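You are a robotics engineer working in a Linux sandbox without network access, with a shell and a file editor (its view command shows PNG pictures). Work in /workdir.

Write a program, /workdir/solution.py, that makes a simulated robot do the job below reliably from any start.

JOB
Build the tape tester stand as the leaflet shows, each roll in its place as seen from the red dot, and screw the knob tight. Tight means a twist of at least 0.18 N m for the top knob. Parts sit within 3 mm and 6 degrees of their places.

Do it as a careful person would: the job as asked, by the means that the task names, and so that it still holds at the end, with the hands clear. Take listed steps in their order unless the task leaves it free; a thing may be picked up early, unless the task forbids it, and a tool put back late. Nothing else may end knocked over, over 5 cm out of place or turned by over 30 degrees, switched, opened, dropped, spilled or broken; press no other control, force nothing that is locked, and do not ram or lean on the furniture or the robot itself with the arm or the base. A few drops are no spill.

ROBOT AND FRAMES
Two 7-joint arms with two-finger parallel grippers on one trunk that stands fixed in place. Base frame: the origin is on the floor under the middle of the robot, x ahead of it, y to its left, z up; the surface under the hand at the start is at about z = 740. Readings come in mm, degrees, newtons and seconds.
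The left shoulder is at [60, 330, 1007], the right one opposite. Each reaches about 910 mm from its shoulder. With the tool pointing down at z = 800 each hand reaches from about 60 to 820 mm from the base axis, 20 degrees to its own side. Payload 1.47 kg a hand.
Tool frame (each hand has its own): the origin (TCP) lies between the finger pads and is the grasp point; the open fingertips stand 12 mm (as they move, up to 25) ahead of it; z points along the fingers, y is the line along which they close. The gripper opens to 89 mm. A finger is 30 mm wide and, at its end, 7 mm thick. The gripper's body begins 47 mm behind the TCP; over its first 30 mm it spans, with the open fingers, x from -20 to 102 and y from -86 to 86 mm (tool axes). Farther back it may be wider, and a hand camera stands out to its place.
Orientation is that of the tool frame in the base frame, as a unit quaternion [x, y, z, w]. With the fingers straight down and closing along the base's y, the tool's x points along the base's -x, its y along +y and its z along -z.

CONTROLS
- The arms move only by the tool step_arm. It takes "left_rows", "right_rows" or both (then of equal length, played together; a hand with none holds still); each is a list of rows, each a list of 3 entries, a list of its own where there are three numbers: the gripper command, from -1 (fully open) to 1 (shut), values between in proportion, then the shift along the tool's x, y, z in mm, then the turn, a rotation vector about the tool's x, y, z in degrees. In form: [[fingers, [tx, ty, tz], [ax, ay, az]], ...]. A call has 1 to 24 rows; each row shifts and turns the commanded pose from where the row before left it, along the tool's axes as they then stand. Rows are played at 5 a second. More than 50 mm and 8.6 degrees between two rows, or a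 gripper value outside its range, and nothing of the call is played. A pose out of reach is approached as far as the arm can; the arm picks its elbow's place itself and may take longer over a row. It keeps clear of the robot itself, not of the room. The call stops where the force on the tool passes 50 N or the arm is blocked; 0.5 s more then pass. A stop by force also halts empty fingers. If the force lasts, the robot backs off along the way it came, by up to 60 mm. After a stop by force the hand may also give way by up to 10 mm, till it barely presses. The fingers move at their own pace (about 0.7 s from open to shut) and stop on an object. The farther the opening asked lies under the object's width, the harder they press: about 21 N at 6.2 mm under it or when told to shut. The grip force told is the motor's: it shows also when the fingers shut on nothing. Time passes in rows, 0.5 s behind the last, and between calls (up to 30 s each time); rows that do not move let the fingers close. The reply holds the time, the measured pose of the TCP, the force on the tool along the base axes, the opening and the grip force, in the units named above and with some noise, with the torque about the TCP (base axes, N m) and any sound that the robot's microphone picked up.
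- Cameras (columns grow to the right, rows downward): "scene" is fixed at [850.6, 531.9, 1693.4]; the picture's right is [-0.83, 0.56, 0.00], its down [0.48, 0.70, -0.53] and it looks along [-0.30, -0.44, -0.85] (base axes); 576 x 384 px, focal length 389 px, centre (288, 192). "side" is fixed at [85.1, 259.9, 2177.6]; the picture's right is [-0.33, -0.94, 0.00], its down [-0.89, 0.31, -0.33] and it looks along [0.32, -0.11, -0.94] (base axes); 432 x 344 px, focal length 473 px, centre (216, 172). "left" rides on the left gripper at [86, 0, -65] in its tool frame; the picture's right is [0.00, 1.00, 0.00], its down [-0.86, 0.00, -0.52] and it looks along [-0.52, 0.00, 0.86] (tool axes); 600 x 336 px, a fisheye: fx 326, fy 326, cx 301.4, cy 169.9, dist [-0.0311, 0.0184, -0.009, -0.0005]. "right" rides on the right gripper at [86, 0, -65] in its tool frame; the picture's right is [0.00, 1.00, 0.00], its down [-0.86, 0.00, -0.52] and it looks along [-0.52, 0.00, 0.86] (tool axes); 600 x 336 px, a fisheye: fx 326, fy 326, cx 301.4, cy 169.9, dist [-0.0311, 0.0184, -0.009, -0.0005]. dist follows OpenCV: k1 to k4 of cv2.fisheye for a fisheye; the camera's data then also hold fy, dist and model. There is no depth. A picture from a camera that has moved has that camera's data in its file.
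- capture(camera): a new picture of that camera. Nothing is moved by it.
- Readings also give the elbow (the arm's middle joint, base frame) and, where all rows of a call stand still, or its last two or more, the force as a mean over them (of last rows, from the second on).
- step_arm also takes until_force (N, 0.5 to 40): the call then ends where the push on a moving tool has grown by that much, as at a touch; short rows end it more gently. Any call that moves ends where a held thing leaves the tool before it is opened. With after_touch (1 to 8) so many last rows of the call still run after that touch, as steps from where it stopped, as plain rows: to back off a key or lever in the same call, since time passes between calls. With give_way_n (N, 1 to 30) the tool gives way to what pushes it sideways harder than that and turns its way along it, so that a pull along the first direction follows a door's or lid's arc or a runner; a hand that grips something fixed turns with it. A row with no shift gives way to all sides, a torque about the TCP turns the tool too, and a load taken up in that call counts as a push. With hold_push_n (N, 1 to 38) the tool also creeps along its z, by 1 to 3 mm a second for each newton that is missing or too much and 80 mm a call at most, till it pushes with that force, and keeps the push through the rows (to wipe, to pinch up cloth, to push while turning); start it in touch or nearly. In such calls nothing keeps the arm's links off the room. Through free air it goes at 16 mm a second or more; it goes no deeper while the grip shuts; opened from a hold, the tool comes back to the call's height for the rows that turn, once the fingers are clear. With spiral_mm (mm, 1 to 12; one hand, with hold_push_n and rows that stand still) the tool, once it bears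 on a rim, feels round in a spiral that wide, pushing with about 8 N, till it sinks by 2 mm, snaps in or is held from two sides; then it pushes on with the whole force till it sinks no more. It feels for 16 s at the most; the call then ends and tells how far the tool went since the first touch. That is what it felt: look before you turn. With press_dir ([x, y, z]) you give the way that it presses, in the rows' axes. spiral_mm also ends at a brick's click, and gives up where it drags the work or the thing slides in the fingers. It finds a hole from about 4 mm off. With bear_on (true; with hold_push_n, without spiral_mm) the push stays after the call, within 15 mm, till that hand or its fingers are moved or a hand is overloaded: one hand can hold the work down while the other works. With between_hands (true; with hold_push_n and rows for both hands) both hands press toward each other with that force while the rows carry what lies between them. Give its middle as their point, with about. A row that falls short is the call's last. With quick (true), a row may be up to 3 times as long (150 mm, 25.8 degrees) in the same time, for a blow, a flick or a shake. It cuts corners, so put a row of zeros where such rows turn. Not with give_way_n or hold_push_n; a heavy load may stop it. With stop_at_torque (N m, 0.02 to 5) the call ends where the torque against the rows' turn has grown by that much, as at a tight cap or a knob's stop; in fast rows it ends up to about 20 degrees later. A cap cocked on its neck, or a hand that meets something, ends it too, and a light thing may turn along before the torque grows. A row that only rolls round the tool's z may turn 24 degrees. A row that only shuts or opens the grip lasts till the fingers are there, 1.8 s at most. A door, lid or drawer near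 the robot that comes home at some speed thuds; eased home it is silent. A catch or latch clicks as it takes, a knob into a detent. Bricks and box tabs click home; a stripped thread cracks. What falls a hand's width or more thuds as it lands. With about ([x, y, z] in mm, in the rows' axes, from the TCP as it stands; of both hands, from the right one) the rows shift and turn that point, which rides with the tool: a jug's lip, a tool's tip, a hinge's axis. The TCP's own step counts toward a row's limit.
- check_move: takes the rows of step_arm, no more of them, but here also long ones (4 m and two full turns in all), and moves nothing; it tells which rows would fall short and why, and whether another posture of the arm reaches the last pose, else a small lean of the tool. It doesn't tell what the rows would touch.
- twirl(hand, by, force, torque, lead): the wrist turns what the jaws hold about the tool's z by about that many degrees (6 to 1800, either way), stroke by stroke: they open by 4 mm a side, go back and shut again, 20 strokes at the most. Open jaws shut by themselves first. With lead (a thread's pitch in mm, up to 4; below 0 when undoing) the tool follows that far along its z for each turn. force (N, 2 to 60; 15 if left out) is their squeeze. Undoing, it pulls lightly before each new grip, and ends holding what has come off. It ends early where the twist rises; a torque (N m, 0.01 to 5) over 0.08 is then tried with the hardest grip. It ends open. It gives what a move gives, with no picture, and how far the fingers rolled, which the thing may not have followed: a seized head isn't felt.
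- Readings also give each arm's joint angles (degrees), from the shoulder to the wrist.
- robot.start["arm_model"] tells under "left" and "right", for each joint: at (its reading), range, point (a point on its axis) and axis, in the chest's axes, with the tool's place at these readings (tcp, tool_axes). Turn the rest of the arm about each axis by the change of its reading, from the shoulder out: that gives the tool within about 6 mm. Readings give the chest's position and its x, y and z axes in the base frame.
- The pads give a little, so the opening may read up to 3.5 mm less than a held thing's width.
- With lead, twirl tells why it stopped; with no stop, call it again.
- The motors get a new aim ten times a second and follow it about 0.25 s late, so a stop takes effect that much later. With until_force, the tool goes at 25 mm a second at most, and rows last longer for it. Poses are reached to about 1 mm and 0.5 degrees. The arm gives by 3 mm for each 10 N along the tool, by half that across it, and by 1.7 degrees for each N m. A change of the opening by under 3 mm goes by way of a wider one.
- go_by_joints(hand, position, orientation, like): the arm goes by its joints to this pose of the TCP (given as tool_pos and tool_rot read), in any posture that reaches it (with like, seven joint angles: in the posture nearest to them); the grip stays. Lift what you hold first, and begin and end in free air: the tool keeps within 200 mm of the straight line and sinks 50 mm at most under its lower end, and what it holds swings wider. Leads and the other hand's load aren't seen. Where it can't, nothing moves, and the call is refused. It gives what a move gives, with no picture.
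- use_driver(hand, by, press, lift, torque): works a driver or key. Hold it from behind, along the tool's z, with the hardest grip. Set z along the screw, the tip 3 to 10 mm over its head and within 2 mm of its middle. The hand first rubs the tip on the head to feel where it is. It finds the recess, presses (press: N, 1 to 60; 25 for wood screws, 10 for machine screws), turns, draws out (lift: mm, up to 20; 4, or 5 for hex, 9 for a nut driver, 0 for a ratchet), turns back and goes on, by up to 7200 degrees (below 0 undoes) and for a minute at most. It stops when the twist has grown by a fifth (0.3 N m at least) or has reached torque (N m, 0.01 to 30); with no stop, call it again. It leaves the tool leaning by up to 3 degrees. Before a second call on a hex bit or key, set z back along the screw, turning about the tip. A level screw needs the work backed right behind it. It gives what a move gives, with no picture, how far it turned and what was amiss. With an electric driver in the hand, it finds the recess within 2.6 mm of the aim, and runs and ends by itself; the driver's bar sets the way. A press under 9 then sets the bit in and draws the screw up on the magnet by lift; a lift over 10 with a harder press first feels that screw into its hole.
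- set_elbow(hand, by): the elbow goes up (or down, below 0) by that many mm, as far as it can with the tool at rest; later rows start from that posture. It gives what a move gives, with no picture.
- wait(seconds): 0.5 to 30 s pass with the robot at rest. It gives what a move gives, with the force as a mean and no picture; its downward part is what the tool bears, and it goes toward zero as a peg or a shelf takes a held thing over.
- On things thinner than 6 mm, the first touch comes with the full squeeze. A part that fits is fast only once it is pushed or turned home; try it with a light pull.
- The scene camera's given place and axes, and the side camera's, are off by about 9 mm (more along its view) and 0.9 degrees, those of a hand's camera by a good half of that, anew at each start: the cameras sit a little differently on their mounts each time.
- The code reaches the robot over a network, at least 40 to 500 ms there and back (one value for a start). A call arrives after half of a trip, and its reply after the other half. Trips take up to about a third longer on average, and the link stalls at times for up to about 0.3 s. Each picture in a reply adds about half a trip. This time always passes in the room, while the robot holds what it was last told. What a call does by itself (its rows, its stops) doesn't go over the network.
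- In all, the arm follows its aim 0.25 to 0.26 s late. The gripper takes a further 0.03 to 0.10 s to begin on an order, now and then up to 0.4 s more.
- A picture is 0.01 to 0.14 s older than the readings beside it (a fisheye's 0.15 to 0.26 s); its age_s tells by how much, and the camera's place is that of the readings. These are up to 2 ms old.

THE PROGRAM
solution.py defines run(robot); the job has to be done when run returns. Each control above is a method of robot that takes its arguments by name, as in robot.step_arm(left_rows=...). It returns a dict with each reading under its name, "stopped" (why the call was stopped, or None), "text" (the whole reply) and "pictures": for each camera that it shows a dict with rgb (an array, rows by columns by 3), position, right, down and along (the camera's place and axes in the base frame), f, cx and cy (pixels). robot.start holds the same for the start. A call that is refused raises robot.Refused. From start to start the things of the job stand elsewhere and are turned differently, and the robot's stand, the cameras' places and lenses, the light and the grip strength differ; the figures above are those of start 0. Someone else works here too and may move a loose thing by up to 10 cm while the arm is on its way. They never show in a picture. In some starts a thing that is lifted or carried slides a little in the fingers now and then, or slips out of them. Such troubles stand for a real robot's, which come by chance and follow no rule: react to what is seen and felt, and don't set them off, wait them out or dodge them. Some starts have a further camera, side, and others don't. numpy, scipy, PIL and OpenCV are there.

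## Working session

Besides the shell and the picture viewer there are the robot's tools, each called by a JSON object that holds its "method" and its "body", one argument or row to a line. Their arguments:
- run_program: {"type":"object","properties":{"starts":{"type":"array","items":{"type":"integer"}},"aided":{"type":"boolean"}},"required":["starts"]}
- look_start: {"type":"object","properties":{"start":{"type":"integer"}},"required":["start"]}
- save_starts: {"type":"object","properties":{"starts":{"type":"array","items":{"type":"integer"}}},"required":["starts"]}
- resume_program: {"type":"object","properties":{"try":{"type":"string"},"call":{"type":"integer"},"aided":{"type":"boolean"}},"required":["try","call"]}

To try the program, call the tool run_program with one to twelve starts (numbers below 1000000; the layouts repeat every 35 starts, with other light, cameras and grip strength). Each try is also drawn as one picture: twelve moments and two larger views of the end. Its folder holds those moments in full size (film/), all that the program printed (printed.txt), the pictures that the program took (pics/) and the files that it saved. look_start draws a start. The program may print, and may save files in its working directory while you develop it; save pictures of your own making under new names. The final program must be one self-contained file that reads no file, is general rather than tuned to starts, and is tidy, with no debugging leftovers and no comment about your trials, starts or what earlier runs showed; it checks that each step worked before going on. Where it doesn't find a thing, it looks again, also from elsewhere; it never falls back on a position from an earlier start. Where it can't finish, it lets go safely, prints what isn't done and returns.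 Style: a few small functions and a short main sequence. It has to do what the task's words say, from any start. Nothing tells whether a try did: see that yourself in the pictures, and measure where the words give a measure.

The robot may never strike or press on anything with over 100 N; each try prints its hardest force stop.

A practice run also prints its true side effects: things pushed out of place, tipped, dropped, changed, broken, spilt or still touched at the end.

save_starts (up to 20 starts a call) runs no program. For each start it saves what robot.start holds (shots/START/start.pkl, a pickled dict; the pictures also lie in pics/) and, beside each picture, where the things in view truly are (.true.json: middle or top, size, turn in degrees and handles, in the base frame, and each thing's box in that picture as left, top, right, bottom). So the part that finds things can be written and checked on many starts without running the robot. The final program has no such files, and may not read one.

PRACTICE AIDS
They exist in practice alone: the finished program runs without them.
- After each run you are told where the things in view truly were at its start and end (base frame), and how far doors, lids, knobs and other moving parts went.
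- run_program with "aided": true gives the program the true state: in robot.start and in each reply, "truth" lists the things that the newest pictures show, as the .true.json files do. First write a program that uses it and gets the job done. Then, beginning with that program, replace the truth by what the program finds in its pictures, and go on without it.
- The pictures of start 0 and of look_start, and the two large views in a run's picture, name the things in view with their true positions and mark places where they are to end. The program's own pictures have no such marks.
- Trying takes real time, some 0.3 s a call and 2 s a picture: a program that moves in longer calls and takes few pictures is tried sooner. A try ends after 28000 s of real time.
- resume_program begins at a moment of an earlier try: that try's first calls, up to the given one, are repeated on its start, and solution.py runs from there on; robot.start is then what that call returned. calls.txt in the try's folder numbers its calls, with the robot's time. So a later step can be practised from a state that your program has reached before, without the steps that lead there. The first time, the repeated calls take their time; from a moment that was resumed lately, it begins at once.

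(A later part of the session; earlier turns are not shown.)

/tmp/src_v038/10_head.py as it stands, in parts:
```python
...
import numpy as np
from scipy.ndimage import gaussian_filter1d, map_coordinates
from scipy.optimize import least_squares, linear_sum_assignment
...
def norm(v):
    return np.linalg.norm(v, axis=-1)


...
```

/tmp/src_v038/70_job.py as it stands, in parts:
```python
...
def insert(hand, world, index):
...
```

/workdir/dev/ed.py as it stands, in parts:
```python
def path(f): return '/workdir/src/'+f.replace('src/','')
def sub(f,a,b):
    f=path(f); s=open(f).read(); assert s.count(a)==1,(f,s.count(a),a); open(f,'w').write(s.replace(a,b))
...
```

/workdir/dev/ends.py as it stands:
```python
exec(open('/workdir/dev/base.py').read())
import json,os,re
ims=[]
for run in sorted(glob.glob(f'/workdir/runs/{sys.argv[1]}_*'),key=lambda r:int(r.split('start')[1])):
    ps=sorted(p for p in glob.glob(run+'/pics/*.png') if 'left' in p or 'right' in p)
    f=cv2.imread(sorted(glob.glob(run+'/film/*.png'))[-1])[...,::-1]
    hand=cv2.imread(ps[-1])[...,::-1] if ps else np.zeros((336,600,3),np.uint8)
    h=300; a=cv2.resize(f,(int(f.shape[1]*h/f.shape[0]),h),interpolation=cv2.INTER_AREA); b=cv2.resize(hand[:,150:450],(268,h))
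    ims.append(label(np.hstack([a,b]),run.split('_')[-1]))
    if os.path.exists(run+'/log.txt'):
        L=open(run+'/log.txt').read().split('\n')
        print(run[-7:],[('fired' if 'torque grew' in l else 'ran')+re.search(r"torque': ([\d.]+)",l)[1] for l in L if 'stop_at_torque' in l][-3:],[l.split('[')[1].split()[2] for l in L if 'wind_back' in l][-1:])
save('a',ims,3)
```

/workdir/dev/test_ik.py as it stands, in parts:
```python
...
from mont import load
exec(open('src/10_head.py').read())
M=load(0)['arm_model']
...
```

{"method": "run_program", "body": {
  "starts": [56,57,58,59,60,61,62,63,64,65,66,67]
}}

```text
start 56: the program ran to its end; ended at 1103 s after 619 calls; force stops 0; side effects: none; picture: runs/038_start56/film.png
truly, at the start (base frame, mm): tester stand foot middle [498.0, 10.0, 817.0], turned 102.0 degrees; wooden peg middle [660.0, 356.0, 759.0], turned 165.0 degrees; red tester roll middle [796.0, -352.0, 750.0], turned -157.0 degrees; wooden peg middle [504.0, 162.0, 759.0], turned -74.0 degrees; yellow tester roll middle [637.0, -242.0, 754.0], turned 95.0 degrees; wooden peg middle [593.0, 217.0, 763.0], turned -46.0 degrees; green tester roll middle [371.0, -195.0, 750.0], turned 87.0 degrees; wooden peg middle [666.0, 178.0, 763.0], turned -85.0 degrees; blue tester roll middle [689.0, -346.0, 754.0], turned -64.0 degrees; round shelf middle [681.0, 54.0, 765.0], turned -87.0 degrees; wooden peg middle [361.0, 83.0, 759.0], turned -159.0 degrees; pink tester roll middle [710.0, -466.0, 750.0], turned 159.0 degrees; wooden peg middle [404.0, 238.0, 759.0], turned -17.0 degrees; orange tester roll middle [457.0, -160.0, 750.0], turned 163.0 degrees; wooden peg middle [450.0, 401.0, 759.0], turned -131.0 degrees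; teal tester roll middle [619.0, -135.0, 750.0], turned 15.0 degrees
truly, at the end (base frame, mm): tester stand foot middle [497.0, 10.0, 817.0], turned 102.0 degrees; wooden peg middle [469.0, -33.0, 773.0], turned 144.0 degrees; red tester roll middle [540.0, -17.0, 774.0], turned -58.0 degrees; wooden peg middle [534.0, -14.0, 858.0], turned -155.0 degrees; yellow tester roll middle [526.0, 51.0, 774.0], turned 46.0 degrees; wooden peg middle [525.0, 52.0, 773.0], turned -159.0 degrees; green tester roll middle [456.0, 37.0, 774.0], turned 116.0 degrees; wooden peg middle [473.0, -26.0, 858.0], turned -96.0 degrees; blue tester roll middle [470.0, -32.0, 774.0], turned 65.0 degrees; round shelf middle [497.0, 10.0, 859.0], turned -78.0 degrees; wooden peg middle [460.0, 34.0, 858.0], turned 179.0 degrees; pink tester roll middle [535.0, -14.0, 859.0], turned 108.0 degrees; wooden peg middle [521.0, 47.0, 858.0], turned 4.0 degrees; orange tester roll middle [522.0, 48.0, 859.0], turned -108.0 degrees; wooden peg middle [540.0, -18.0, 773.0], turned 0.0 degrees; teal tester roll middle [459.0, 35.0, 859.0], turned -74.0 degrees
The stand is built and the knob is tight.

start 57: the program ran to its end; ended at 1241 s after 671 calls; force stops 0; side effects: none; picture: runs/038_start57/film.png
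truly, at the start (base frame, mm): tester stand foot middle [582.0, 3.0, 817.0], turned -84.0 degrees; wooden peg middle [674.0, 303.0, 763.0], turned -84.0 degrees; red tester roll middle [499.0, -318.0, 750.0], turned -118.0 degrees; wooden peg middle [925.0, 319.0, 759.0], turned -168.0 degrees; yellow tester roll middle [739.0, -321.0, 754.0], turned 100.0 degrees; wooden peg middle [765.0, 446.0, 759.0], turned -69.0 degrees; green tester roll middle [689.0, -231.0, 754.0], turned -114.0 degrees; wooden peg middle [528.0, 444.0, 759.0], turned 163.0 degrees; blue tester roll middle [809.0, -403.0, 750.0], turned -104.0 degrees; round shelf middle [749.0, 125.0, 765.0], turned -90.0 degrees; wooden peg middle [595.0, 124.0, 759.0], turned 9.0 degrees; pink tester roll middle [492.0, -139.0, 750.0], turned -37.0 degrees; wooden peg middle [566.0, 168.0, 759.0], turned -180.0 degrees; orange tester roll middle [764.0, 8.0, 750.0], turned -28.0 degrees; wooden peg middle [469.0, 365.0, 759.0], turned -126.0 degrees; teal tester roll middle [736.0, -74.0, 750.0], turned -151.0 degrees
truly, at the end (base frame, mm): tester stand foot middle [583.0, 3.0, 817.0], turned -83.0 degrees; wooden peg middle [551.0, -36.0, 773.0], turned -34.0 degrees; red tester roll middle [544.0, 36.0, 774.0], turned -67.0 degrees; wooden peg middle [548.0, 30.0, 858.0], turned 131.0 degrees; yellow tester roll middle [552.0, -36.0, 774.0], turned -120.0 degrees; wooden peg middle [615.0, 43.0, 773.0], turned -148.0 degrees; green tester roll middle [623.0, -28.0, 774.0], turned 18.0 degrees; wooden peg middle [544.0, 35.0, 773.0], turned 21.0 degrees; blue tester roll middle [615.0, 44.0, 774.0], turned -165.0 degrees; round shelf middle [583.0, 3.0, 859.0], turned -83.0 degrees; wooden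 peg middle [609.0, 37.0, 858.0], turned -1.0 degrees; pink tester roll middle [549.0, 30.0, 859.0], turned -27.0 degrees; wooden peg middle [617.0, -24.0, 858.0], turned -169.0 degrees; orange tester roll middle [557.0, -31.0, 859.0], turned 22.0 degrees; wooden peg middle [623.0, -29.0, 773.0], turned -97.0 degrees; teal tester roll middle [618.0, -24.0, 859.0], turned -132.0 degrees
Setback: the peg is not where it was.
The stand is built and the knob is tight.

start 58: the program ran to its end; ended at 1666 s after 818 calls; force stops 0; side effects: none; picture: runs/038_start58/film.png
truly, at the start (base frame, mm): tester stand foot middle [530.0, -59.0, 817.0], turned -97.0 degrees; wooden peg middle [832.0, 226.0, 759.0], turned 24.0 degrees; red tester roll middle [412.0, -287.0, 750.0], turned -129.0 degrees; wooden peg middle [583.0, 381.0, 759.0], turned -169.0 degrees; yellow tester roll middle [723.0, -377.0, 754.0], turned 144.0 degrees; wooden peg middle [815.0, 343.0, 759.0], turned -48.0 degrees; green tester roll middle [685.0, -193.0, 754.0], turned 134.0 degrees; wooden peg middle [677.0, -67.0, 759.0], turned 64.0 degrees; blue tester roll middle [658.0, -277.0, 754.0], turned 176.0 degrees; round shelf middle [702.0, 77.0, 765.0], turned -90.0 degrees; wooden peg middle [426.0, 133.0, 759.0], turned 0.0 degrees; pink tester roll middle [667.0, -466.0, 750.0], turned 177.0 degrees; wooden peg middle [655.0, 368.0, 759.0], turned -144.0 degrees; orange tester roll middle [800.0, -320.0, 750.0], turned -44.0 degrees; wooden peg middle [694.0, 247.0, 763.0], turned 175.0 degrees; teal tester roll middle [471.0, -420.0, 750.0], turned -88.0 degrees
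truly, at the end (base frame, mm): tester stand foot middle [531.0, -59.0, 817.0], turned -97.0 degrees; wooden peg middle [565.0, -32.0, 858.0], turned 126.0 degrees; red tester roll middle [500.0, -19.0, 774.0], turned 152.0 degrees; wooden peg middle [496.0, -86.0, 858.0], turned 162.0 degrees; yellow tester roll middle [492.0, -90.0, 774.0], turned -169.0 degrees; wooden peg middle [571.0, -27.0, 773.0], turned -148.0 degrees; green tester roll middle [564.0, -98.0, 774.0], turned 134.0 degrees; wooden peg middle [503.0, -25.0, 858.0], turned -3.0 degrees; blue tester roll middle [571.0, -28.0, 774.0], turned 26.0 degrees; round shelf middle [530.0, -59.0, 859.0], turned -97.0 degrees; wooden peg middle [558.0, -94.0, 858.0], turned 39.0 degrees; pink tester roll middle [503.0, -24.0, 859.0], turned -3.0 degrees; wooden peg middle [500.0, -19.0, 773.0], turned 167.0 degrees; orange tester roll middle [497.0, -85.0, 859.0], turned 8.0 degrees; wooden peg middle [491.0, -90.0, 773.0], turned -148.0 degrees; teal tester roll middle [558.0, -94.0, 859.0], turned -158.0 degrees
Setback: the peg is not where it was.
Setback: the peg is not seen in its place.
Setback: the peg has left the fingers.
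Setback: the shelf has left the fingers.
The stand is built and the knob is tight.

start 59: the program ran to its end; ended at 1312 s after 665 calls; force stops 0; side effects: none; picture: runs/038_start59/film.png
truly, at the start (base frame, mm): tester stand foot middle [533.0, 109.0, 817.0], turned 174.0 degrees; wooden peg middle [646.0, 392.0, 763.0], turned -167.0 degrees; red tester roll middle [501.0, -36.0, 750.0], turned -7.0 degrees; wooden peg middle [624.0, 242.0, 759.0], turned -3.0 degrees; yellow tester roll middle [428.0, -256.0, 750.0], turned 98.0 degrees; wooden peg middle [567.0, 237.0, 759.0], turned -14.0 degrees; green tester roll middle [589.0, -406.0, 750.0], turned 16.0 degrees; wooden peg middle [593.0, 308.0, 763.0], turned -174.0 degrees; blue tester roll middle [528.0, -280.0, 750.0], turned -24.0 degrees; round shelf middle [757.0, 184.0, 765.0], turned -89.0 degrees; wooden peg middle [860.0, 331.0, 759.0], turned 78.0 degrees; pink tester roll middle [623.0, -209.0, 754.0], turned -24.0 degrees; wooden peg middle [489.0, 368.0, 759.0], turned 9.0 degrees; orange tester roll middle [723.0, -9.0, 750.0], turned 133.0 degrees; wooden peg middle [673.0, 493.0, 759.0], turned 125.0 degrees; teal tester roll middle [734.0, -170.0, 754.0], turned 114.0 degrees
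truly, at the end (base frame, mm): tester stand foot middle [534.0, 110.0, 817.0], turned 174.0 degrees; wooden peg middle [507.0, 144.0, 858.0], turned 66.0 degrees; red tester roll middle [573.0, 142.0, 774.0], turned -107.0 degrees; wooden peg middle [562.0, 75.0, 858.0], turned -83.0 degrees; yellow tester roll middle [502.0, 150.0, 774.0], turned 19.0 degrees; wooden peg middle [569.0, 137.0, 858.0], turned 77.0 degrees; green tester roll middle [495.0, 78.0, 774.0], turned 157.0 degrees; wooden peg middle [500.0, 83.0, 858.0], turned -63.0 degrees; blue tester roll middle [566.0, 69.0, 774.0], turned 6.0 degrees; round shelf middle [534.0, 110.0, 859.0], turned -96.0 degrees; wooden peg middle [495.0, 77.0, 773.0], turned 119.0 degrees; pink tester roll middle [569.0, 138.0, 859.0], turned 50.0 degrees; wooden peg middle [573.0, 141.0, 773.0], turned -152.0 degrees; orange tester roll middle [508.0, 143.0, 859.0], turned 104.0 degrees; wooden peg middle [566.0, 70.0, 773.0], turned -134.0 degrees; teal tester roll middle [501.0, 84.0, 859.0], turned -168.0 degrees
The stand is built and the knob is tight.

start 60: the program ran to its end; ended at 1203 s after 672 calls; force stops 0; side effects: none; picture: runs/038_start60/film.png
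truly, at the start (base frame, mm): tester stand foot middle [548.0, 106.0, 817.0], turned -89.0 degrees; wooden peg middle [816.0, 503.0, 759.0], turned 112.0 degrees; red tester roll middle [492.0, -202.0, 750.0], turned 63.0 degrees; wooden peg middle [480.0, 280.0, 759.0], turned 165.0 degrees; yellow tester roll middle [721.0, -90.0, 754.0], turned 94.0 degrees; wooden peg middle [703.0, 428.0, 763.0], turned 163.0 degrees; green tester roll middle [822.0, -192.0, 750.0], turned -33.0 degrees; wooden peg middle [856.0, 412.0, 759.0], turned -47.0 degrees; blue tester roll middle [394.0, -245.0, 750.0], turned -66.0 degrees; round shelf middle [699.0, 225.0, 765.0], turned -90.0 degrees; wooden peg middle [440.0, 488.0, 759.0], turned -170.0 degrees; pink tester roll middle [411.0, 5.0, 750.0], turned -132.0 degrees; wooden peg middle [535.0, 287.0, 759.0], turned 148.0 degrees; orange tester roll middle [681.0, 107.0, 750.0], turned -132.0 degrees; wooden peg middle [447.0, 379.0, 759.0], turned 57.0 degrees; teal tester roll middle [560.0, -61.0, 754.0], turned -90.0 degrees
truly, at the end (base frame, mm): tester stand foot middle [552.0, 107.0, 817.0], turned -93.0 degrees; wooden peg middle [586.0, 69.0, 773.0], turned 178.0 degrees; red tester roll middle [518.0, 145.0, 774.0], turned 169.0 degrees; wooden peg middle [582.0, 74.0, 858.0], turned 89.0 degrees; yellow tester roll middle [514.0, 74.0, 774.0], turned 110.0 degrees; wooden peg middle [514.0, 74.0, 773.0], turned 108.0 degrees; green tester roll middle [586.0, 70.0, 774.0], turned 54.0 degrees; wooden peg middle [590.0, 140.0, 773.0], turned -151.0 degrees; blue tester roll middle [590.0, 139.0, 774.0], turned -29.0 degrees; round shelf middle [552.0, 107.0, 859.0], turned -94.0 degrees; wooden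 peg middle [524.0, 140.0, 858.0], turned 156.0 degrees; pink tester roll middle [525.0, 140.0, 859.0], turned -86.0 degrees; wooden peg middle [585.0, 136.0, 858.0], turned 134.0 degrees; orange tester roll middle [521.0, 80.0, 859.0], turned 3.0 degrees; wooden peg middle [520.0, 79.0, 858.0], turned 53.0 degrees; teal tester roll middle [583.0, 73.0, 859.0], turned 176.0 degrees
The stand is built and the knob is tight.

start 61: the program ran to its end; ended at 1196 s after 664 calls; force stops 0; side effects: none; picture: runs/038_start61/film.png
truly, at the start (base frame, mm): tester stand foot middle [421.0, -23.0, 817.0], turned -45.0 degrees; wooden peg middle [391.0, 125.0, 759.0], turned 62.0 degrees; red tester roll middle [519.0, -462.0, 750.0], turned 50.0 degrees; wooden peg middle [581.0, -125.0, 759.0], turned -169.0 degrees; yellow tester roll middle [391.0, -340.0, 750.0], turned -90.0 degrees; wooden peg middle [458.0, 166.0, 759.0], turned 33.0 degrees; green tester roll middle [367.0, -248.0, 750.0], turned 157.0 degrees; wooden peg middle [590.0, 382.0, 759.0], turned -174.0 degrees; blue tester roll middle [708.0, -285.0, 754.0], turned -100.0 degrees; round shelf middle [696.0, 82.0, 765.0], turned -89.0 degrees; wooden peg middle [796.0, 259.0, 759.0], turned 27.0 degrees; pink tester roll middle [564.0, -286.0, 754.0], turned 141.0 degrees; wooden peg middle [566.0, 90.0, 759.0], turned 46.0 degrees; orange tester roll middle [694.0, -470.0, 750.0], turned -65.0 degrees; wooden peg middle [578.0, 279.0, 763.0], turned -163.0 degrees; teal tester roll middle [698.0, -86.0, 750.0], turned 161.0 degrees
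truly, at the end (base frame, mm): tester stand foot middle [424.0, -22.0, 817.0], turned -41.0 degrees; wooden peg middle [380.0, -24.0, 858.0], turned 141.0 degrees; red tester roll middle [374.0, -26.0, 774.0], turned 114.0 degrees; wooden peg middle [475.0, -18.0, 773.0], turned 134.0 degrees; yellow tester roll middle [429.0, -71.0, 774.0], turned 64.0 degrees; wooden peg middle [427.0, -65.0, 858.0], turned -79.0 degrees; green tester roll middle [474.0, -17.0, 774.0], turned -130.0 degrees; wooden peg middle [420.0, 28.0, 773.0], turned 50.0 degrees; blue tester roll middle [421.0, 29.0, 774.0], turned -116.0 degrees; round shelf middle [424.0, -22.0, 859.0], turned -41.0 degrees; wooden peg middle [428.0, -72.0, 773.0], turned 90.0 degrees; pink tester roll middle [381.0, -24.0, 859.0], turned -180.0 degrees; orange tester roll middle [427.0, -64.0, 859.0], turned -5.0 degrees; wooden peg middle [421.0, 22.0, 858.0], turned 67.0 degrees; teal tester roll middle [468.0, -18.0, 859.0], turned 119.0 degrees; wooden peg middle [468.0, -18.0, 858.0], turned 172.0 degrees
Setback: the arm fell short.
The stand is built and the knob is tight.

start 62: the program ran to its end; ended at 1208 s after 687 calls; force stops 0; side effects: none; picture: runs/038_start62/film.png
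truly, at the start (base frame, mm): tester stand foot middle [594.0, -104.0, 817.0], turned -95.0 degrees; wooden peg middle [718.0, 324.0, 759.0], turned -34.0 degrees; red tester roll middle [566.0, -497.0, 750.0], turned -43.0 degrees; wooden peg middle [686.0, 233.0, 763.0], turned 31.0 degrees; yellow tester roll middle [684.0, -335.0, 754.0], turned 110.0 degrees; wooden peg middle [865.0, 198.0, 759.0], turned 25.0 degrees; green tester roll middle [773.0, -424.0, 754.0], turned 40.0 degrees; wooden peg middle [442.0, 10.0, 759.0], turned -119.0 degrees; blue tester roll middle [685.0, -249.0, 754.0], turned 50.0 degrees; round shelf middle [749.0, 25.0, 765.0], turned -90.0 degrees; wooden peg middle [475.0, 330.0, 759.0], turned -80.0 degrees; pink tester roll middle [517.0, -244.0, 750.0], turned -31.0 degrees; wooden peg middle [524.0, 32.0, 759.0], turned -58.0 degrees; orange tester roll middle [641.0, -537.0, 750.0], turned -14.0 degrees; wooden peg middle [596.0, 52.0, 759.0], turned 55.0 degrees; teal tester roll middle [526.0, -358.0, 750.0], turned -143.0 degrees
truly, at the end (base frame, mm): tester stand foot middle [595.0, -103.0, 817.0], turned -96.0 degrees; wooden peg middle [556.0, -135.0, 773.0], turned -17.0 degrees; red tester roll middle [565.0, -64.0, 774.0], turned -84.0 degrees; wooden peg middle [623.0, -137.0, 858.0], turned -79.0 degrees; yellow tester roll middle [557.0, -135.0, 774.0], turned -132.0 degrees; wooden peg middle [630.0, -76.0, 858.0], turned 53.0 degrees; green tester roll middle [628.0, -141.0, 774.0], turned 179.0 degrees; wooden peg middle [561.0, -130.0, 858.0], turned -12.0 degrees; blue tester roll middle [634.0, -72.0, 774.0], turned -142.0 degrees; round shelf middle [595.0, -103.0, 859.0], turned -96.0 degrees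; wooden peg middle [627.0, -142.0, 773.0], turned -61.0 degrees; pink tester roll middle [570.0, -70.0, 859.0], turned -43.0 degrees; wooden peg middle [564.0, -64.0, 773.0], turned -110.0 degrees; orange tester roll middle [561.0, -129.0, 859.0], turned 15.0 degrees; wooden peg middle [634.0, -71.0, 773.0], turned -105.0 degrees; teal tester roll middle [623.0, -137.0, 859.0], turned 126.0 degrees
Setback: the shelf is not where it was.
The stand is built and the knob is tight.

start 63: the program ran to its end; ended at 1101 s after 628 calls; force stops 0; side effects: none; picture: runs/038_start63/film.png
truly, at the start (base frame, mm): tester stand foot middle [502.0, -19.0, 817.0], turned -6.0 degrees; wooden peg middle [546.0, 140.0, 759.0], turned 56.0 degrees; red tester roll middle [602.0, -456.0, 750.0], turned -144.0 degrees; wooden peg middle [426.0, 291.0, 759.0], turned 38.0 degrees; yellow tester roll middle [718.0, -27.0, 750.0], turned 102.0 degrees; wooden peg middle [595.0, 108.0, 759.0], turned -82.0 degrees; green tester roll middle [631.0, -193.0, 754.0], turned -140.0 degrees; wooden peg middle [409.0, 184.0, 759.0], turned 172.0 degrees; blue tester roll middle [716.0, -345.0, 754.0], turned 150.0 degrees; round shelf middle [699.0, 85.0, 765.0], turned -92.0 degrees; wooden peg middle [725.0, 344.0, 759.0], turned 165.0 degrees; pink tester roll middle [597.0, -316.0, 754.0], turned -167.0 degrees; wooden peg middle [722.0, 285.0, 763.0], turned -57.0 degrees; orange tester roll middle [851.0, -300.0, 750.0], turned -144.0 degrees; wooden peg middle [466.0, 164.0, 759.0], turned 104.0 degrees; teal tester roll middle [343.0, -99.0, 750.0], turned 64.0 degrees
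truly, at the end (base frame, mm): tester stand foot middle [503.0, -17.0, 817.0], turned -8.0 degrees; wooden peg middle [463.0, -47.0, 773.0], turned 135.0 degrees; red tester roll middle [464.0, -46.0, 774.0], turned -95.0 degrees; wooden peg middle [543.0, 14.0, 773.0], turned -4.0 degrees; yellow tester roll middle [534.0, -56.0, 774.0], turned 141.0 degrees; wooden peg middle [472.0, 24.0, 773.0], turned -74.0 degrees; green tester roll middle [543.0, 13.0, 774.0], turned -161.0 degrees; wooden peg middle [538.0, 11.0, 858.0], turned 150.0 degrees; blue tester roll middle [473.0, 24.0, 774.0], turned 108.0 degrees; round shelf middle [503.0, -16.0, 859.0], turned -97.0 degrees; wooden peg middle [469.0, -43.0, 858.0], turned -97.0 degrees; pink tester roll middle [469.0, -42.0, 859.0], turned -159.0 degrees; wooden peg middle [477.0, 18.0, 858.0], turned -148.0 degrees; orange tester roll middle [531.0, -51.0, 859.0], turned 163.0 degrees; wooden peg middle [530.0, -51.0, 858.0], turned 52.0 degrees; teal tester roll middle [539.0, 12.0, 859.0], turned 142.0 degrees
The stand is built and the knob is tight.

start 64: the program ran to its end; ended at 1627 s after 796 calls; force stops 0; side effects: none; picture: runs/038_start64/film.png
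truly, at the start (base frame, mm): tester stand foot middle [422.0, 19.0, 817.0], turned 120.0 degrees; wooden peg middle [510.0, 399.0, 759.0], turned 9.0 degrees; red tester roll middle [446.0, -219.0, 750.0], turned 158.0 degrees; wooden peg middle [704.0, 421.0, 759.0], turned -101.0 degrees; yellow tester roll middle [444.0, -146.0, 750.0], turned 172.0 degrees; wooden peg middle [336.0, 281.0, 759.0], turned 27.0 degrees; green tester roll middle [738.0, 9.0, 750.0], turned 6.0 degrees; wooden peg middle [544.0, 201.0, 759.0], turned 15.0 degrees; blue tester roll middle [566.0, -398.0, 750.0], turned 54.0 degrees; round shelf middle [614.0, 96.0, 765.0], turned -92.0 degrees; wooden peg middle [851.0, 300.0, 759.0], turned -135.0 degrees; pink tester roll middle [554.0, -179.0, 754.0], turned 20.0 degrees; wooden peg middle [490.0, 171.0, 759.0], turned 143.0 degrees; orange tester roll middle [708.0, -161.0, 754.0], turned -150.0 degrees; wooden peg middle [608.0, 432.0, 759.0], turned -136.0 degrees; teal tester roll middle [610.0, -48.0, 750.0], turned -109.0 degrees
truly, at the end (base frame, mm): tester stand foot middle [423.0, 20.0, 817.0], turned 120.0 degrees; wooden peg middle [374.0, 33.0, 773.0], turned 78.0 degrees; red tester roll middle [471.0, 8.0, 774.0], turned -143.0 degrees; wooden peg middle [465.0, 7.0, 858.0], turned 93.0 degrees; yellow tester roll middle [437.0, 67.0, 774.0], turned -179.0 degrees; wooden peg middle [410.0, -30.0, 773.0], turned -4.0 degrees; green tester roll middle [375.0, 33.0, 774.0], turned 56.0 degrees; wooden peg middle [472.0, 7.0, 773.0], turned -45.0 degrees; blue tester roll middle [409.0, -29.0, 774.0], turned -156.0 degrees; round shelf middle [423.0, 20.0, 859.0], turned -61.0 degrees; wooden peg middle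 [381.0, 32.0, 858.0], turned -115.0 degrees; pink tester roll middle [466.0, 6.0, 859.0], turned 39.0 degrees; wooden peg middle [435.0, 62.0, 858.0], turned -31.0 degrees; orange tester roll middle [436.0, 61.0, 859.0], turned -170.0 degrees; wooden peg middle [436.0, 69.0, 773.0], turned 93.0 degrees; teal tester roll middle [383.0, 32.0, 859.0], turned -119.0 degrees
Setback: the peg is not seen in its place.
Setback: the peg is not where it was.
Setback: the peg has left the fingers.
The stand is built and the knob is tight.

start 65: the program ran to its end; ended at 1159 s after 617 calls; force stops 0; side effects: none; picture: runs/038_start65/film.png
truly, at the start (base frame, mm): tester stand foot middle [530.0, -4.0, 817.0], turned -95.0 degrees; wooden peg middle [874.0, 324.0, 759.0], turned -132.0 degrees; red tester roll middle [705.0, -263.0, 754.0], turned 76.0 degrees; wooden peg middle [578.0, 174.0, 759.0], turned -80.0 degrees; yellow tester roll middle [745.0, -65.0, 750.0], turned 114.0 degrees; wooden peg middle [790.0, 383.0, 759.0], turned 90.0 degrees; green tester roll middle [452.0, -185.0, 750.0], turned -180.0 degrees; wooden peg middle [527.0, 120.0, 759.0], turned 13.0 degrees; blue tester roll middle [739.0, -418.0, 750.0], turned 11.0 degrees; round shelf middle [699.0, 125.0, 765.0], turned -90.0 degrees; wooden peg middle [608.0, 270.0, 763.0], turned 43.0 degrees; pink tester roll middle [601.0, -320.0, 754.0], turned 85.0 degrees; wooden peg middle [577.0, 448.0, 759.0], turned -39.0 degrees; orange tester roll middle [808.0, -290.0, 750.0], turned 161.0 degrees; wooden peg middle [415.0, 339.0, 759.0], turned 164.0 degrees; teal tester roll middle [380.0, -257.0, 750.0], turned 178.0 degrees
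truly, at the end (base frame, mm): tester stand foot middle [530.0, -3.0, 817.0], turned -96.0 degrees; wooden peg middle [563.0, -43.0, 773.0], turned -52.0 degrees; red tester roll middle [500.0, 36.0, 774.0], turned 25.0 degrees; wooden peg middle [559.0, -37.0, 858.0], turned -151.0 degrees; yellow tester roll middle [493.0, -36.0, 774.0], turned 143.0 degrees; wooden peg middle [570.0, 29.0, 773.0], turned -30.0 degrees; green tester roll middle [562.0, -42.0, 774.0], turned -170.0 degrees; wooden peg middle [503.0, 31.0, 858.0], turned -7.0 degrees; blue tester roll middle [570.0, 28.0, 774.0], turned -89.0 degrees; round shelf middle [531.0, -3.0, 859.0], turned -96.0 degrees; wooden peg middle [492.0, -36.0, 773.0], turned 93.0 degrees; pink tester roll middle [503.0, 31.0, 859.0], turned 135.0 degrees; wooden peg middle [499.0, 36.0, 773.0], turned -101.0 degrees; orange tester roll middle [497.0, -30.0, 859.0], turned -170.0 degrees; wooden peg middle [497.0, -30.0, 858.0], turned 133.0 degrees; teal tester roll middle [559.0, -37.0, 859.0], turned -173.0 degrees
The stand is built and the knob is tight.

start 66: the program ran to its end; ended at 1135 s after 624 calls; force stops 0; side effects: none; picture: runs/038_start66/film.png
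truly, at the start (base frame, mm): tester stand foot middle [477.0, -26.0, 817.0], turned -29.0 degrees; wooden peg middle [883.0, 186.0, 759.0], turned 46.0 degrees; red tester roll middle [564.0, -171.0, 750.0], turned -3.0 degrees; wooden peg middle [609.0, 207.0, 763.0], turned -86.0 degrees; yellow tester roll middle [444.0, -297.0, 750.0], turned -50.0 degrees; wooden peg middle [614.0, 137.0, 763.0], turned 106.0 degrees; green tester roll middle [613.0, -296.0, 754.0], turned -169.0 degrees; wooden peg middle [628.0, 333.0, 759.0], turned 129.0 degrees; blue tester roll middle [661.0, -402.0, 754.0], turned 6.0 degrees; round shelf middle [699.0, 25.0, 765.0], turned -90.0 degrees; wooden peg middle [403.0, 227.0, 759.0], turned -134.0 degrees; pink tester roll middle [637.0, -558.0, 750.0], turned -63.0 degrees; wooden peg middle [801.0, 142.0, 763.0], turned -69.0 degrees; orange tester roll middle [663.0, -86.0, 750.0], turned 103.0 degrees; wooden peg middle [368.0, 170.0, 759.0], turned 177.0 degrees; teal tester roll middle [548.0, -329.0, 754.0], turned -5.0 degrees
truly, at the end (base frame, mm): tester stand foot middle [476.0, -26.0, 817.0], turned -30.0 degrees; wooden peg middle [463.0, 23.0, 773.0], turned -25.0 degrees; red tester roll middle [428.0, -38.0, 774.0], turned -93.0 degrees; wooden peg middle [517.0, -15.0, 858.0], turned -107.0 degrees; yellow tester roll middle [490.0, -75.0, 774.0], turned -31.0 degrees; wooden peg middle [464.0, 16.0, 858.0], turned 142.0 degrees; green tester roll middle [524.0, -14.0, 774.0], turned -62.0 degrees; wooden peg middle [489.0, -75.0, 773.0], turned -143.0 degrees; blue tester roll middle [463.0, 22.0, 774.0], turned 15.0 degrees; round shelf middle [475.0, -26.0, 859.0], turned -120.0 degrees; wooden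 peg middle [487.0, -68.0, 858.0], turned -125.0 degrees; pink tester roll middle [434.0, -37.0, 859.0], turned -23.0 degrees; wooden peg middle [433.0, -38.0, 858.0], turned -29.0 degrees; orange tester roll middle [487.0, -69.0, 859.0], turned 53.0 degrees; wooden peg middle [525.0, -14.0, 773.0], turned 147.0 degrees; teal tester roll middle [517.0, -14.0, 859.0], turned 24.0 degrees
The stand is built and the knob is tight.

start 67: the program ran to its end; ended at 1258 s after 711 calls; force stops 0; side effects: none; picture: runs/038_start67/film.png
truly, at the start (base frame, mm): tester stand foot middle [609.0, 5.0, 817.0], turned -90.0 degrees; wooden peg middle [623.0, 119.0, 759.0], turned 45.0 degrees; red tester roll middle [460.0, -125.0, 750.0], turned -35.0 degrees; wooden peg middle [707.0, 319.0, 763.0], turned -115.0 degrees; yellow tester roll middle [634.0, -203.0, 754.0], turned -15.0 degrees; wooden peg middle [604.0, 191.0, 759.0], turned 76.0 degrees; green tester roll middle [536.0, 137.0, 750.0], turned -179.0 degrees; wooden peg middle [480.0, 300.0, 759.0], turned -120.0 degrees; blue tester roll middle [732.0, -22.0, 750.0], turned 94.0 degrees; round shelf middle [749.0, 125.0, 765.0], turned -90.0 degrees; wooden peg middle [731.0, 399.0, 759.0], turned -69.0 degrees; pink tester roll middle [755.0, -239.0, 754.0], turned 61.0 degrees; wooden peg middle [628.0, 461.0, 759.0], turned -113.0 degrees; orange tester roll middle [486.0, -48.0, 750.0], turned -8.0 degrees; wooden peg middle [752.0, 265.0, 763.0], turned 4.0 degrees; teal tester roll middle [682.0, -438.0, 750.0], turned -125.0 degrees
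truly, at the end (base frame, mm): tester stand foot middle [608.0, 4.0, 817.0], turned -91.0 degrees; wooden peg middle [578.0, 36.0, 858.0], turned 84.0 degrees; red tester roll middle [574.0, 40.0, 774.0], turned -108.0 degrees; wooden peg middle [571.0, -31.0, 773.0], turned -155.0 degrees; yellow tester roll middle [571.0, -32.0, 774.0], turned 34.0 degrees; wooden peg middle [639.0, -27.0, 858.0], turned 115.0 degrees; green tester roll middle [643.0, -31.0, 774.0], turned -91.0 degrees; wooden peg middle [643.0, -32.0, 773.0], turned -91.0 degrees; blue tester roll middle [645.0, 39.0, 774.0], turned 23.0 degrees; round shelf middle [608.0, 4.0, 859.0], turned -91.0 degrees; wooden peg middle [640.0, 34.0, 858.0], turned 19.0 degrees; pink tester roll middle [577.0, 36.0, 859.0], turned 169.0 degrees; wooden peg middle [573.0, 40.0, 773.0], turned -165.0 degrees; orange tester roll middle [577.0, -26.0, 859.0], turned 21.0 degrees; wooden peg middle [645.0, 39.0, 773.0], turned -17.0 degrees; teal tester roll middle [640.0, -27.0, 859.0], turned -176.0 degrees
Setback: the roll has left the fingers.
The stand is built and the knob is tight.
```

```bash
cd /workdir
cat > dev/check.py <<'E'
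"""check.py FILE: lines 'start foot(x y yaw) shelf(x y yaw) yellow green blue red orange teal (purple) pink (x y each)' -> errors against the foot"""
import sys,numpy as np
for l in open(sys.argv[1]):
    v=[float(x) for x in l.replace(',',' ').split()]; f=np.array(v[1:3]); yaw=v[3]; r=np.reshape(v[7:],(-1,2))
    want=[(50.8,0),(50.8,1),(50.8,2),(50.8,3),(43.75,0),(43.75,1),(43.75,3)]
    e=[np.linalg.norm(p-f-rho*np.array([np.cos(a),np.sin(a)])) for p,(rho,k) in zip(r,want) for a in [np.radians(yaw-45+90*k)] if p.any()]
    print(int(v[0]),'worst roll %.1f mm'%max(e),'shelf %.1f mm'%np.linalg.norm(v[4:6]-f),'%d deg'%((v[6]-yaw+45)%90-45))
E
cat > /tmp/t038.txt <<'E'
56 497 10 102 497 10 -78 526 51 456 37 470 -32 540 -17 522 48 459 35 535 -14
57 583 3 -83 583 3 -83 552 -36 623 -28 615 44 544 36 557 -31 618 -24 549 30
58 531 -59 -97 530 -59 -97 492 -90 564 -98 571 -28 500 -19 497 -85 558 -94 503 -24
59 534 110 174 534 110 -96 502 150 495 78 566 69 573 142 508 143 501 84 569 138
60 552 107 -93 552 107 -94 514 74 586 70 590 139 518 145 521 80 583 73 525 140
61 424 -22 -41 424 -22 -41 429 -71 474 -17 421 29 374 -26 427 -64 468 -18 381 -24
62 595 -103 -96 595 -103 -96 557 -135 628 -141 634 -72 565 -64 561 -129 623 -137 570 -70
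63 503 -17 -8 503 -16 -97 534 -56 543 13 473 24 464 -46 531 -51 539 12 469 -42
64 423 20 120 423 20 -61 437 67 375 33 409 -29 471 8 436 61 383 32 466 6
65 530 -3 -96 531 -3 -96 493 -36 562 -42 570 28 500 36 497 -30 559 -37 503 31
66 476 -26 -30 475 -26 -120 490 -75 524 -14 463 22 428 -38 487 -69 517 -14 434 -37
67 608 4 -91 608 4 -91 571 -32 643 -31 645 39 574 40 577 -26 640 -27 577 36
E
python dev/check.py /tmp/t038.txt; python dev/ends.py 038; ls runs/038_start58; head -3 runs/038_start58/calls.txt | cut -c1-250
```

```text
56 worst roll 2.1 mm shelf 0.0 mm 0 deg
57 worst roll 2.0 mm shelf 0.0 mm 0 deg
58 worst roll 2.0 mm shelf 1.0 mm 0 deg
59 worst roll 1.8 mm shelf 0.0 mm 0 deg
60 worst roll 2.7 mm shelf 0.0 mm -1 deg
61 worst roll 2.2 mm shelf 0.0 mm 0 deg
62 worst roll 2.7 mm shelf 0.0 mm 0 deg
63 worst roll 2.9 mm shelf 1.0 mm 1 deg
64 worst roll 2.8 mm shelf 0.0 mm -1 deg
65 worst roll 2.7 mm shelf 1.0 mm 0 deg
66 worst roll 1.6 mm shelf 1.0 mm 0 deg
67 worst roll 1.7 mm shelf 0.0 mm 0 deg
calls.txt
film
film.png
pics
printed.txt
solution.py
1 3.9 s go_by_joints
2 8.0 s go_by_joints
3 9.3 s wait
```

View /workdir/view/a.png

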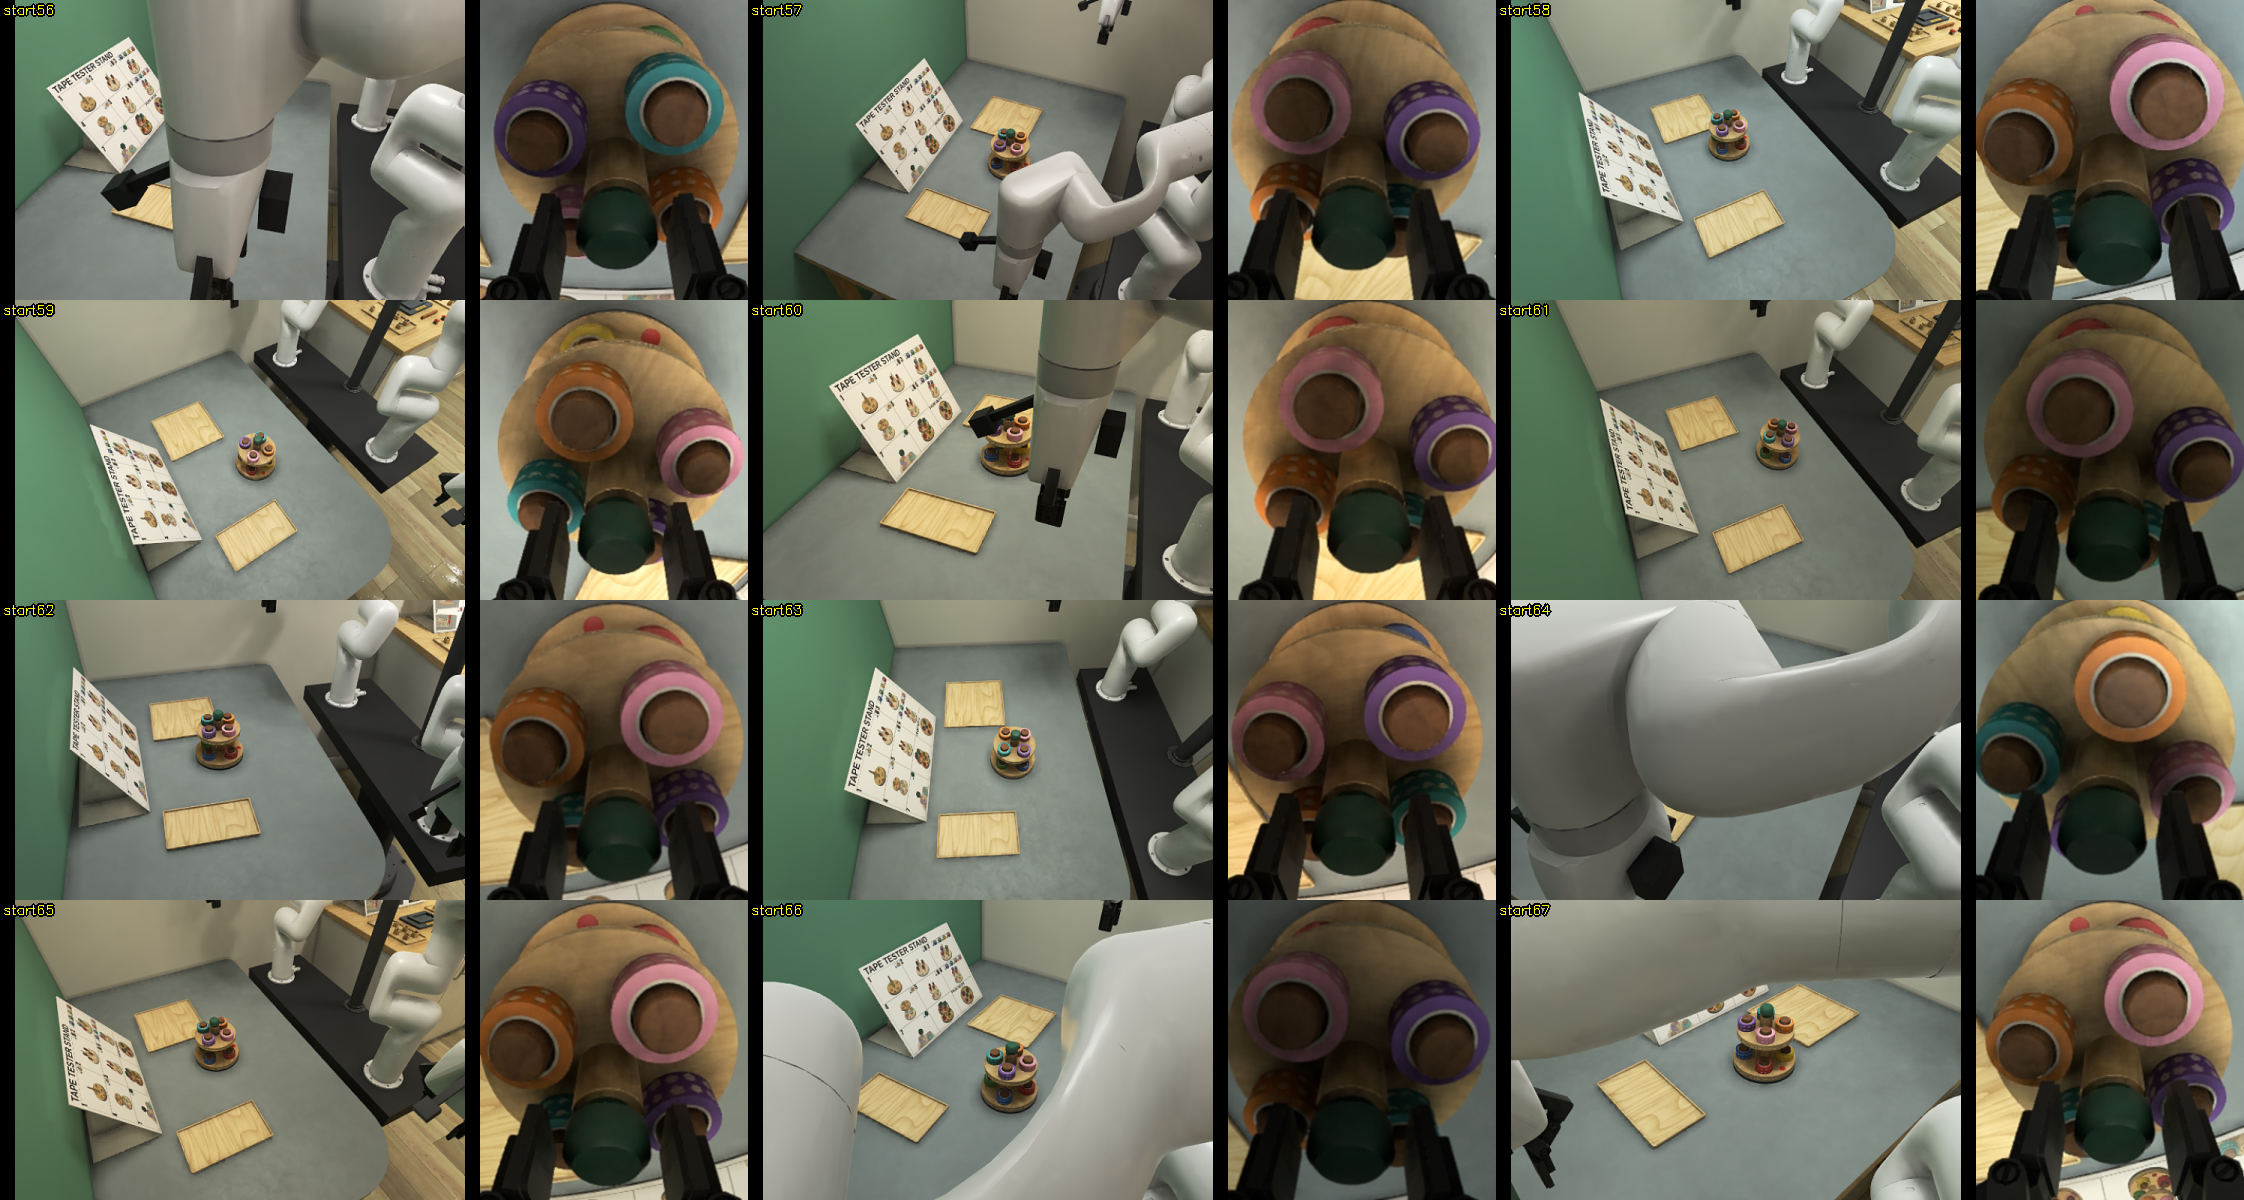

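```bash
cd /workdir && cat > /tmp/p038.txt <<'E'
56 469 -33 0 534 -14 1 525 52 0 473 -26 1 460 34 1 521 47 1 540 -18 0
57 551 -36 0 548 30 1 615 43 0 544 35 0 609 37 1 617 -24 1 623 -29 0
58 565 -32 1 496 -86 1 571 -27 0 503 -25 1 558 -94 1 500 -19 0 491 -90 0
59 507 144 1 562 75 1 569 137 1 500 83 1 495 77 0 573 141 0 566 70 0
60 586 69 0 582 74 1 514 74 0 590 140 0 524 140 1 585 136 1 520 79 1
61 380 -24 1 475 -18 0 427 -65 1 420 28 0 428 -72 0 421 22 1 468 -18 1
62 556 -135 0 623 -137 1 630 -76 1 561 -130 1 627 -142 0 564 -64 0 634 -71 0
63 463 -47 0 543 14 0 472 24 0 538 11 1 469 -43 1 477 18 1 530 -51 1
64 374 33 0 465 7 1 410 -30 0 472 7 0 381 32 1 435 62 1 436 69 0
65 563 -43 0 559 -37 1 570 29 0 503 31 1 492 -36 0 499 36 0 497 -30 1
66 463 23 0 517 -15 1 464 16 1 489 -75 0 487 -68 1 433 -38 1 525 -14 0
67 578 36 1 571 -31 0 639 -27 1 643 -32 0 640 34 1 573 40 0 645 39 0
E
python - <<'E'
import numpy as np
np.set_printoptions(suppress=True,precision=1,linewidth=200)
P={int(l.split()[0]):np.array(l.split()[1:],float).reshape(-1,3) for l in open('/tmp/p038.txt')}
RR=[];PP=[];RP=[]
for l in open('/tmp/t038.txt'):
    v=np.array(l.split(),float); f=v[1:3]; yaw=v[3]; r=v[7:].reshape(-1,2)
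    S=np.array([[f+rho*np.array([np.cos(a),np.sin(a)]) for a in np.radians(yaw-45+90*np.arange(4))] for rho in(50.8,43.75)])
    er=r-np.array([S[0,0],S[0,1],S[0,2],S[0,3],S[1,0],S[1,1],S[1,3]])
    ep=[]
    for x,y,t in P[int(v[0])]:
        d=np.array([x,y])-S[int(t)]; ep.append(d[np.linalg.norm(d,axis=1).argmin()])
        d=r[4*int(t):4*int(t)+4]-[x,y]; d=d[np.linalg.norm(d,axis=1).argmin()]
        if np.linalg.norm(d)<5: RP.append(d)
    ep=np.array(ep); RR.append(er); PP.append(ep)
    print(int(v[0]),'pegs mean',ep.mean(0),'rolls mean',er.mean(0),'|',np.linalg.norm(er,axis=1))
for n,a in(('rolls',np.vstack(RR)),('pegs',np.vstack(PP)),('roll-peg',np.array(RP))): print(n,a.mean(0).round(2).tolist(),a.std(0).round(2).tolist())
E
```

```text
56 pegs mean [ 0.1 -0. ] rolls mean [0.7 0.2] | [2.1 1.7 0.9 0.8 1.8 1.8 1.3]
57 pegs mean [-0.1  0.1] rolls mean [0.6 0.6] | [1.1 0.3 1.2 2.  1.  0.5 0.5]
58 pegs mean [-0.2 -0. ] rolls mean [0.4 0.3] | [1.1 2.  0.3 0.3 1.  0.5 1.2]
59 pegs mean [ 0.3 -0.5] rolls mean [ 0.5 -0. ] | [0.5 0.5 1.5 0.5 1.8 1.8 1.1]
60 pegs mean [0.4 0.1] rolls mean [0.8 0.2] | [1.  0.8 2.  0.2 2.7 2.3 2.3]
61 pegs mean [0.  0.5] rolls mean [0.4 0.9] | [2.2 1.6 0.6 0.8 1.6 1.  1.2]
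62 pegs mean [0.4 0. ] rolls mean [1.  0.1] | [1.5 1.8 1.1 2.  1.5 0.5 2.7]
63 pegs mean [0.2 0.6] rolls mean [0.8 1.1] | [1.6 0.8 0.7 2.2 1.9 2.9 1.6]
64 pegs mean [ 0.1 -0.3] rolls mean [ 0.7 -0.6] | [2.2 1.1 0.9 1.6 2.1 2.4 2.8]
65 pegs mean [ 1.  -0.2] rolls mean [ 1.1 -0.2] | [2.7 0.5 1.1 2.  1.1 1.5 0.5]
66 pegs mean [-0.4 -0.3] rolls mean [-0.  -0.1] | [0.9 1.6 1.1 1.6 0.8 1.4 0.4]
67 pegs mean [0.2 0.1] rolls mean [0.4 0.2] | [0.8 1.6 0.5 1.4 0.6 1.7 0.8]
rolls [0.61, 0.23] [0.88, 1.02]
pegs [0.16, 0.0] [0.57, 0.61]
roll-peg [0.39, 0.19] [0.67, 0.78]
```

```bash
cd /workdir && for s in 58 61 64 67; do echo "== $s"; awk '{k=$4; $1="";$2="";$3="";$4=""; if (length($0)>5) print NR,k,substr($0,1,110)}' runs/038_start$s/calls.txt | grep -viE "changed by as much|torque grew" | head -12; done; ls runs/038_start67/pics | head -4; ls runs/038_start67/pics | wc -l; sed -n 100,104p runs/038_start67/calls.txt
```

```text
== 58
== 61
== 64
== 67
000_left.json
000_left.png
000_right.json
000_right.png
258
100 177.2 s go_by_joints
101 178.8 s go_by_joints
102 180.0 s step_arm
103 181.4 s go_by_joints
104 183.5 s go_by_joints
```

```bash
cd /workdir && python - <<'E'
import sys; sys.path.insert(0,'dev')
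from ed import *
sub('10_head.py','gaussian_filter1d, map_coordinates','gaussian_filter1d')
E
dev/build.sh dev
```

```text
1525 solution.py
```

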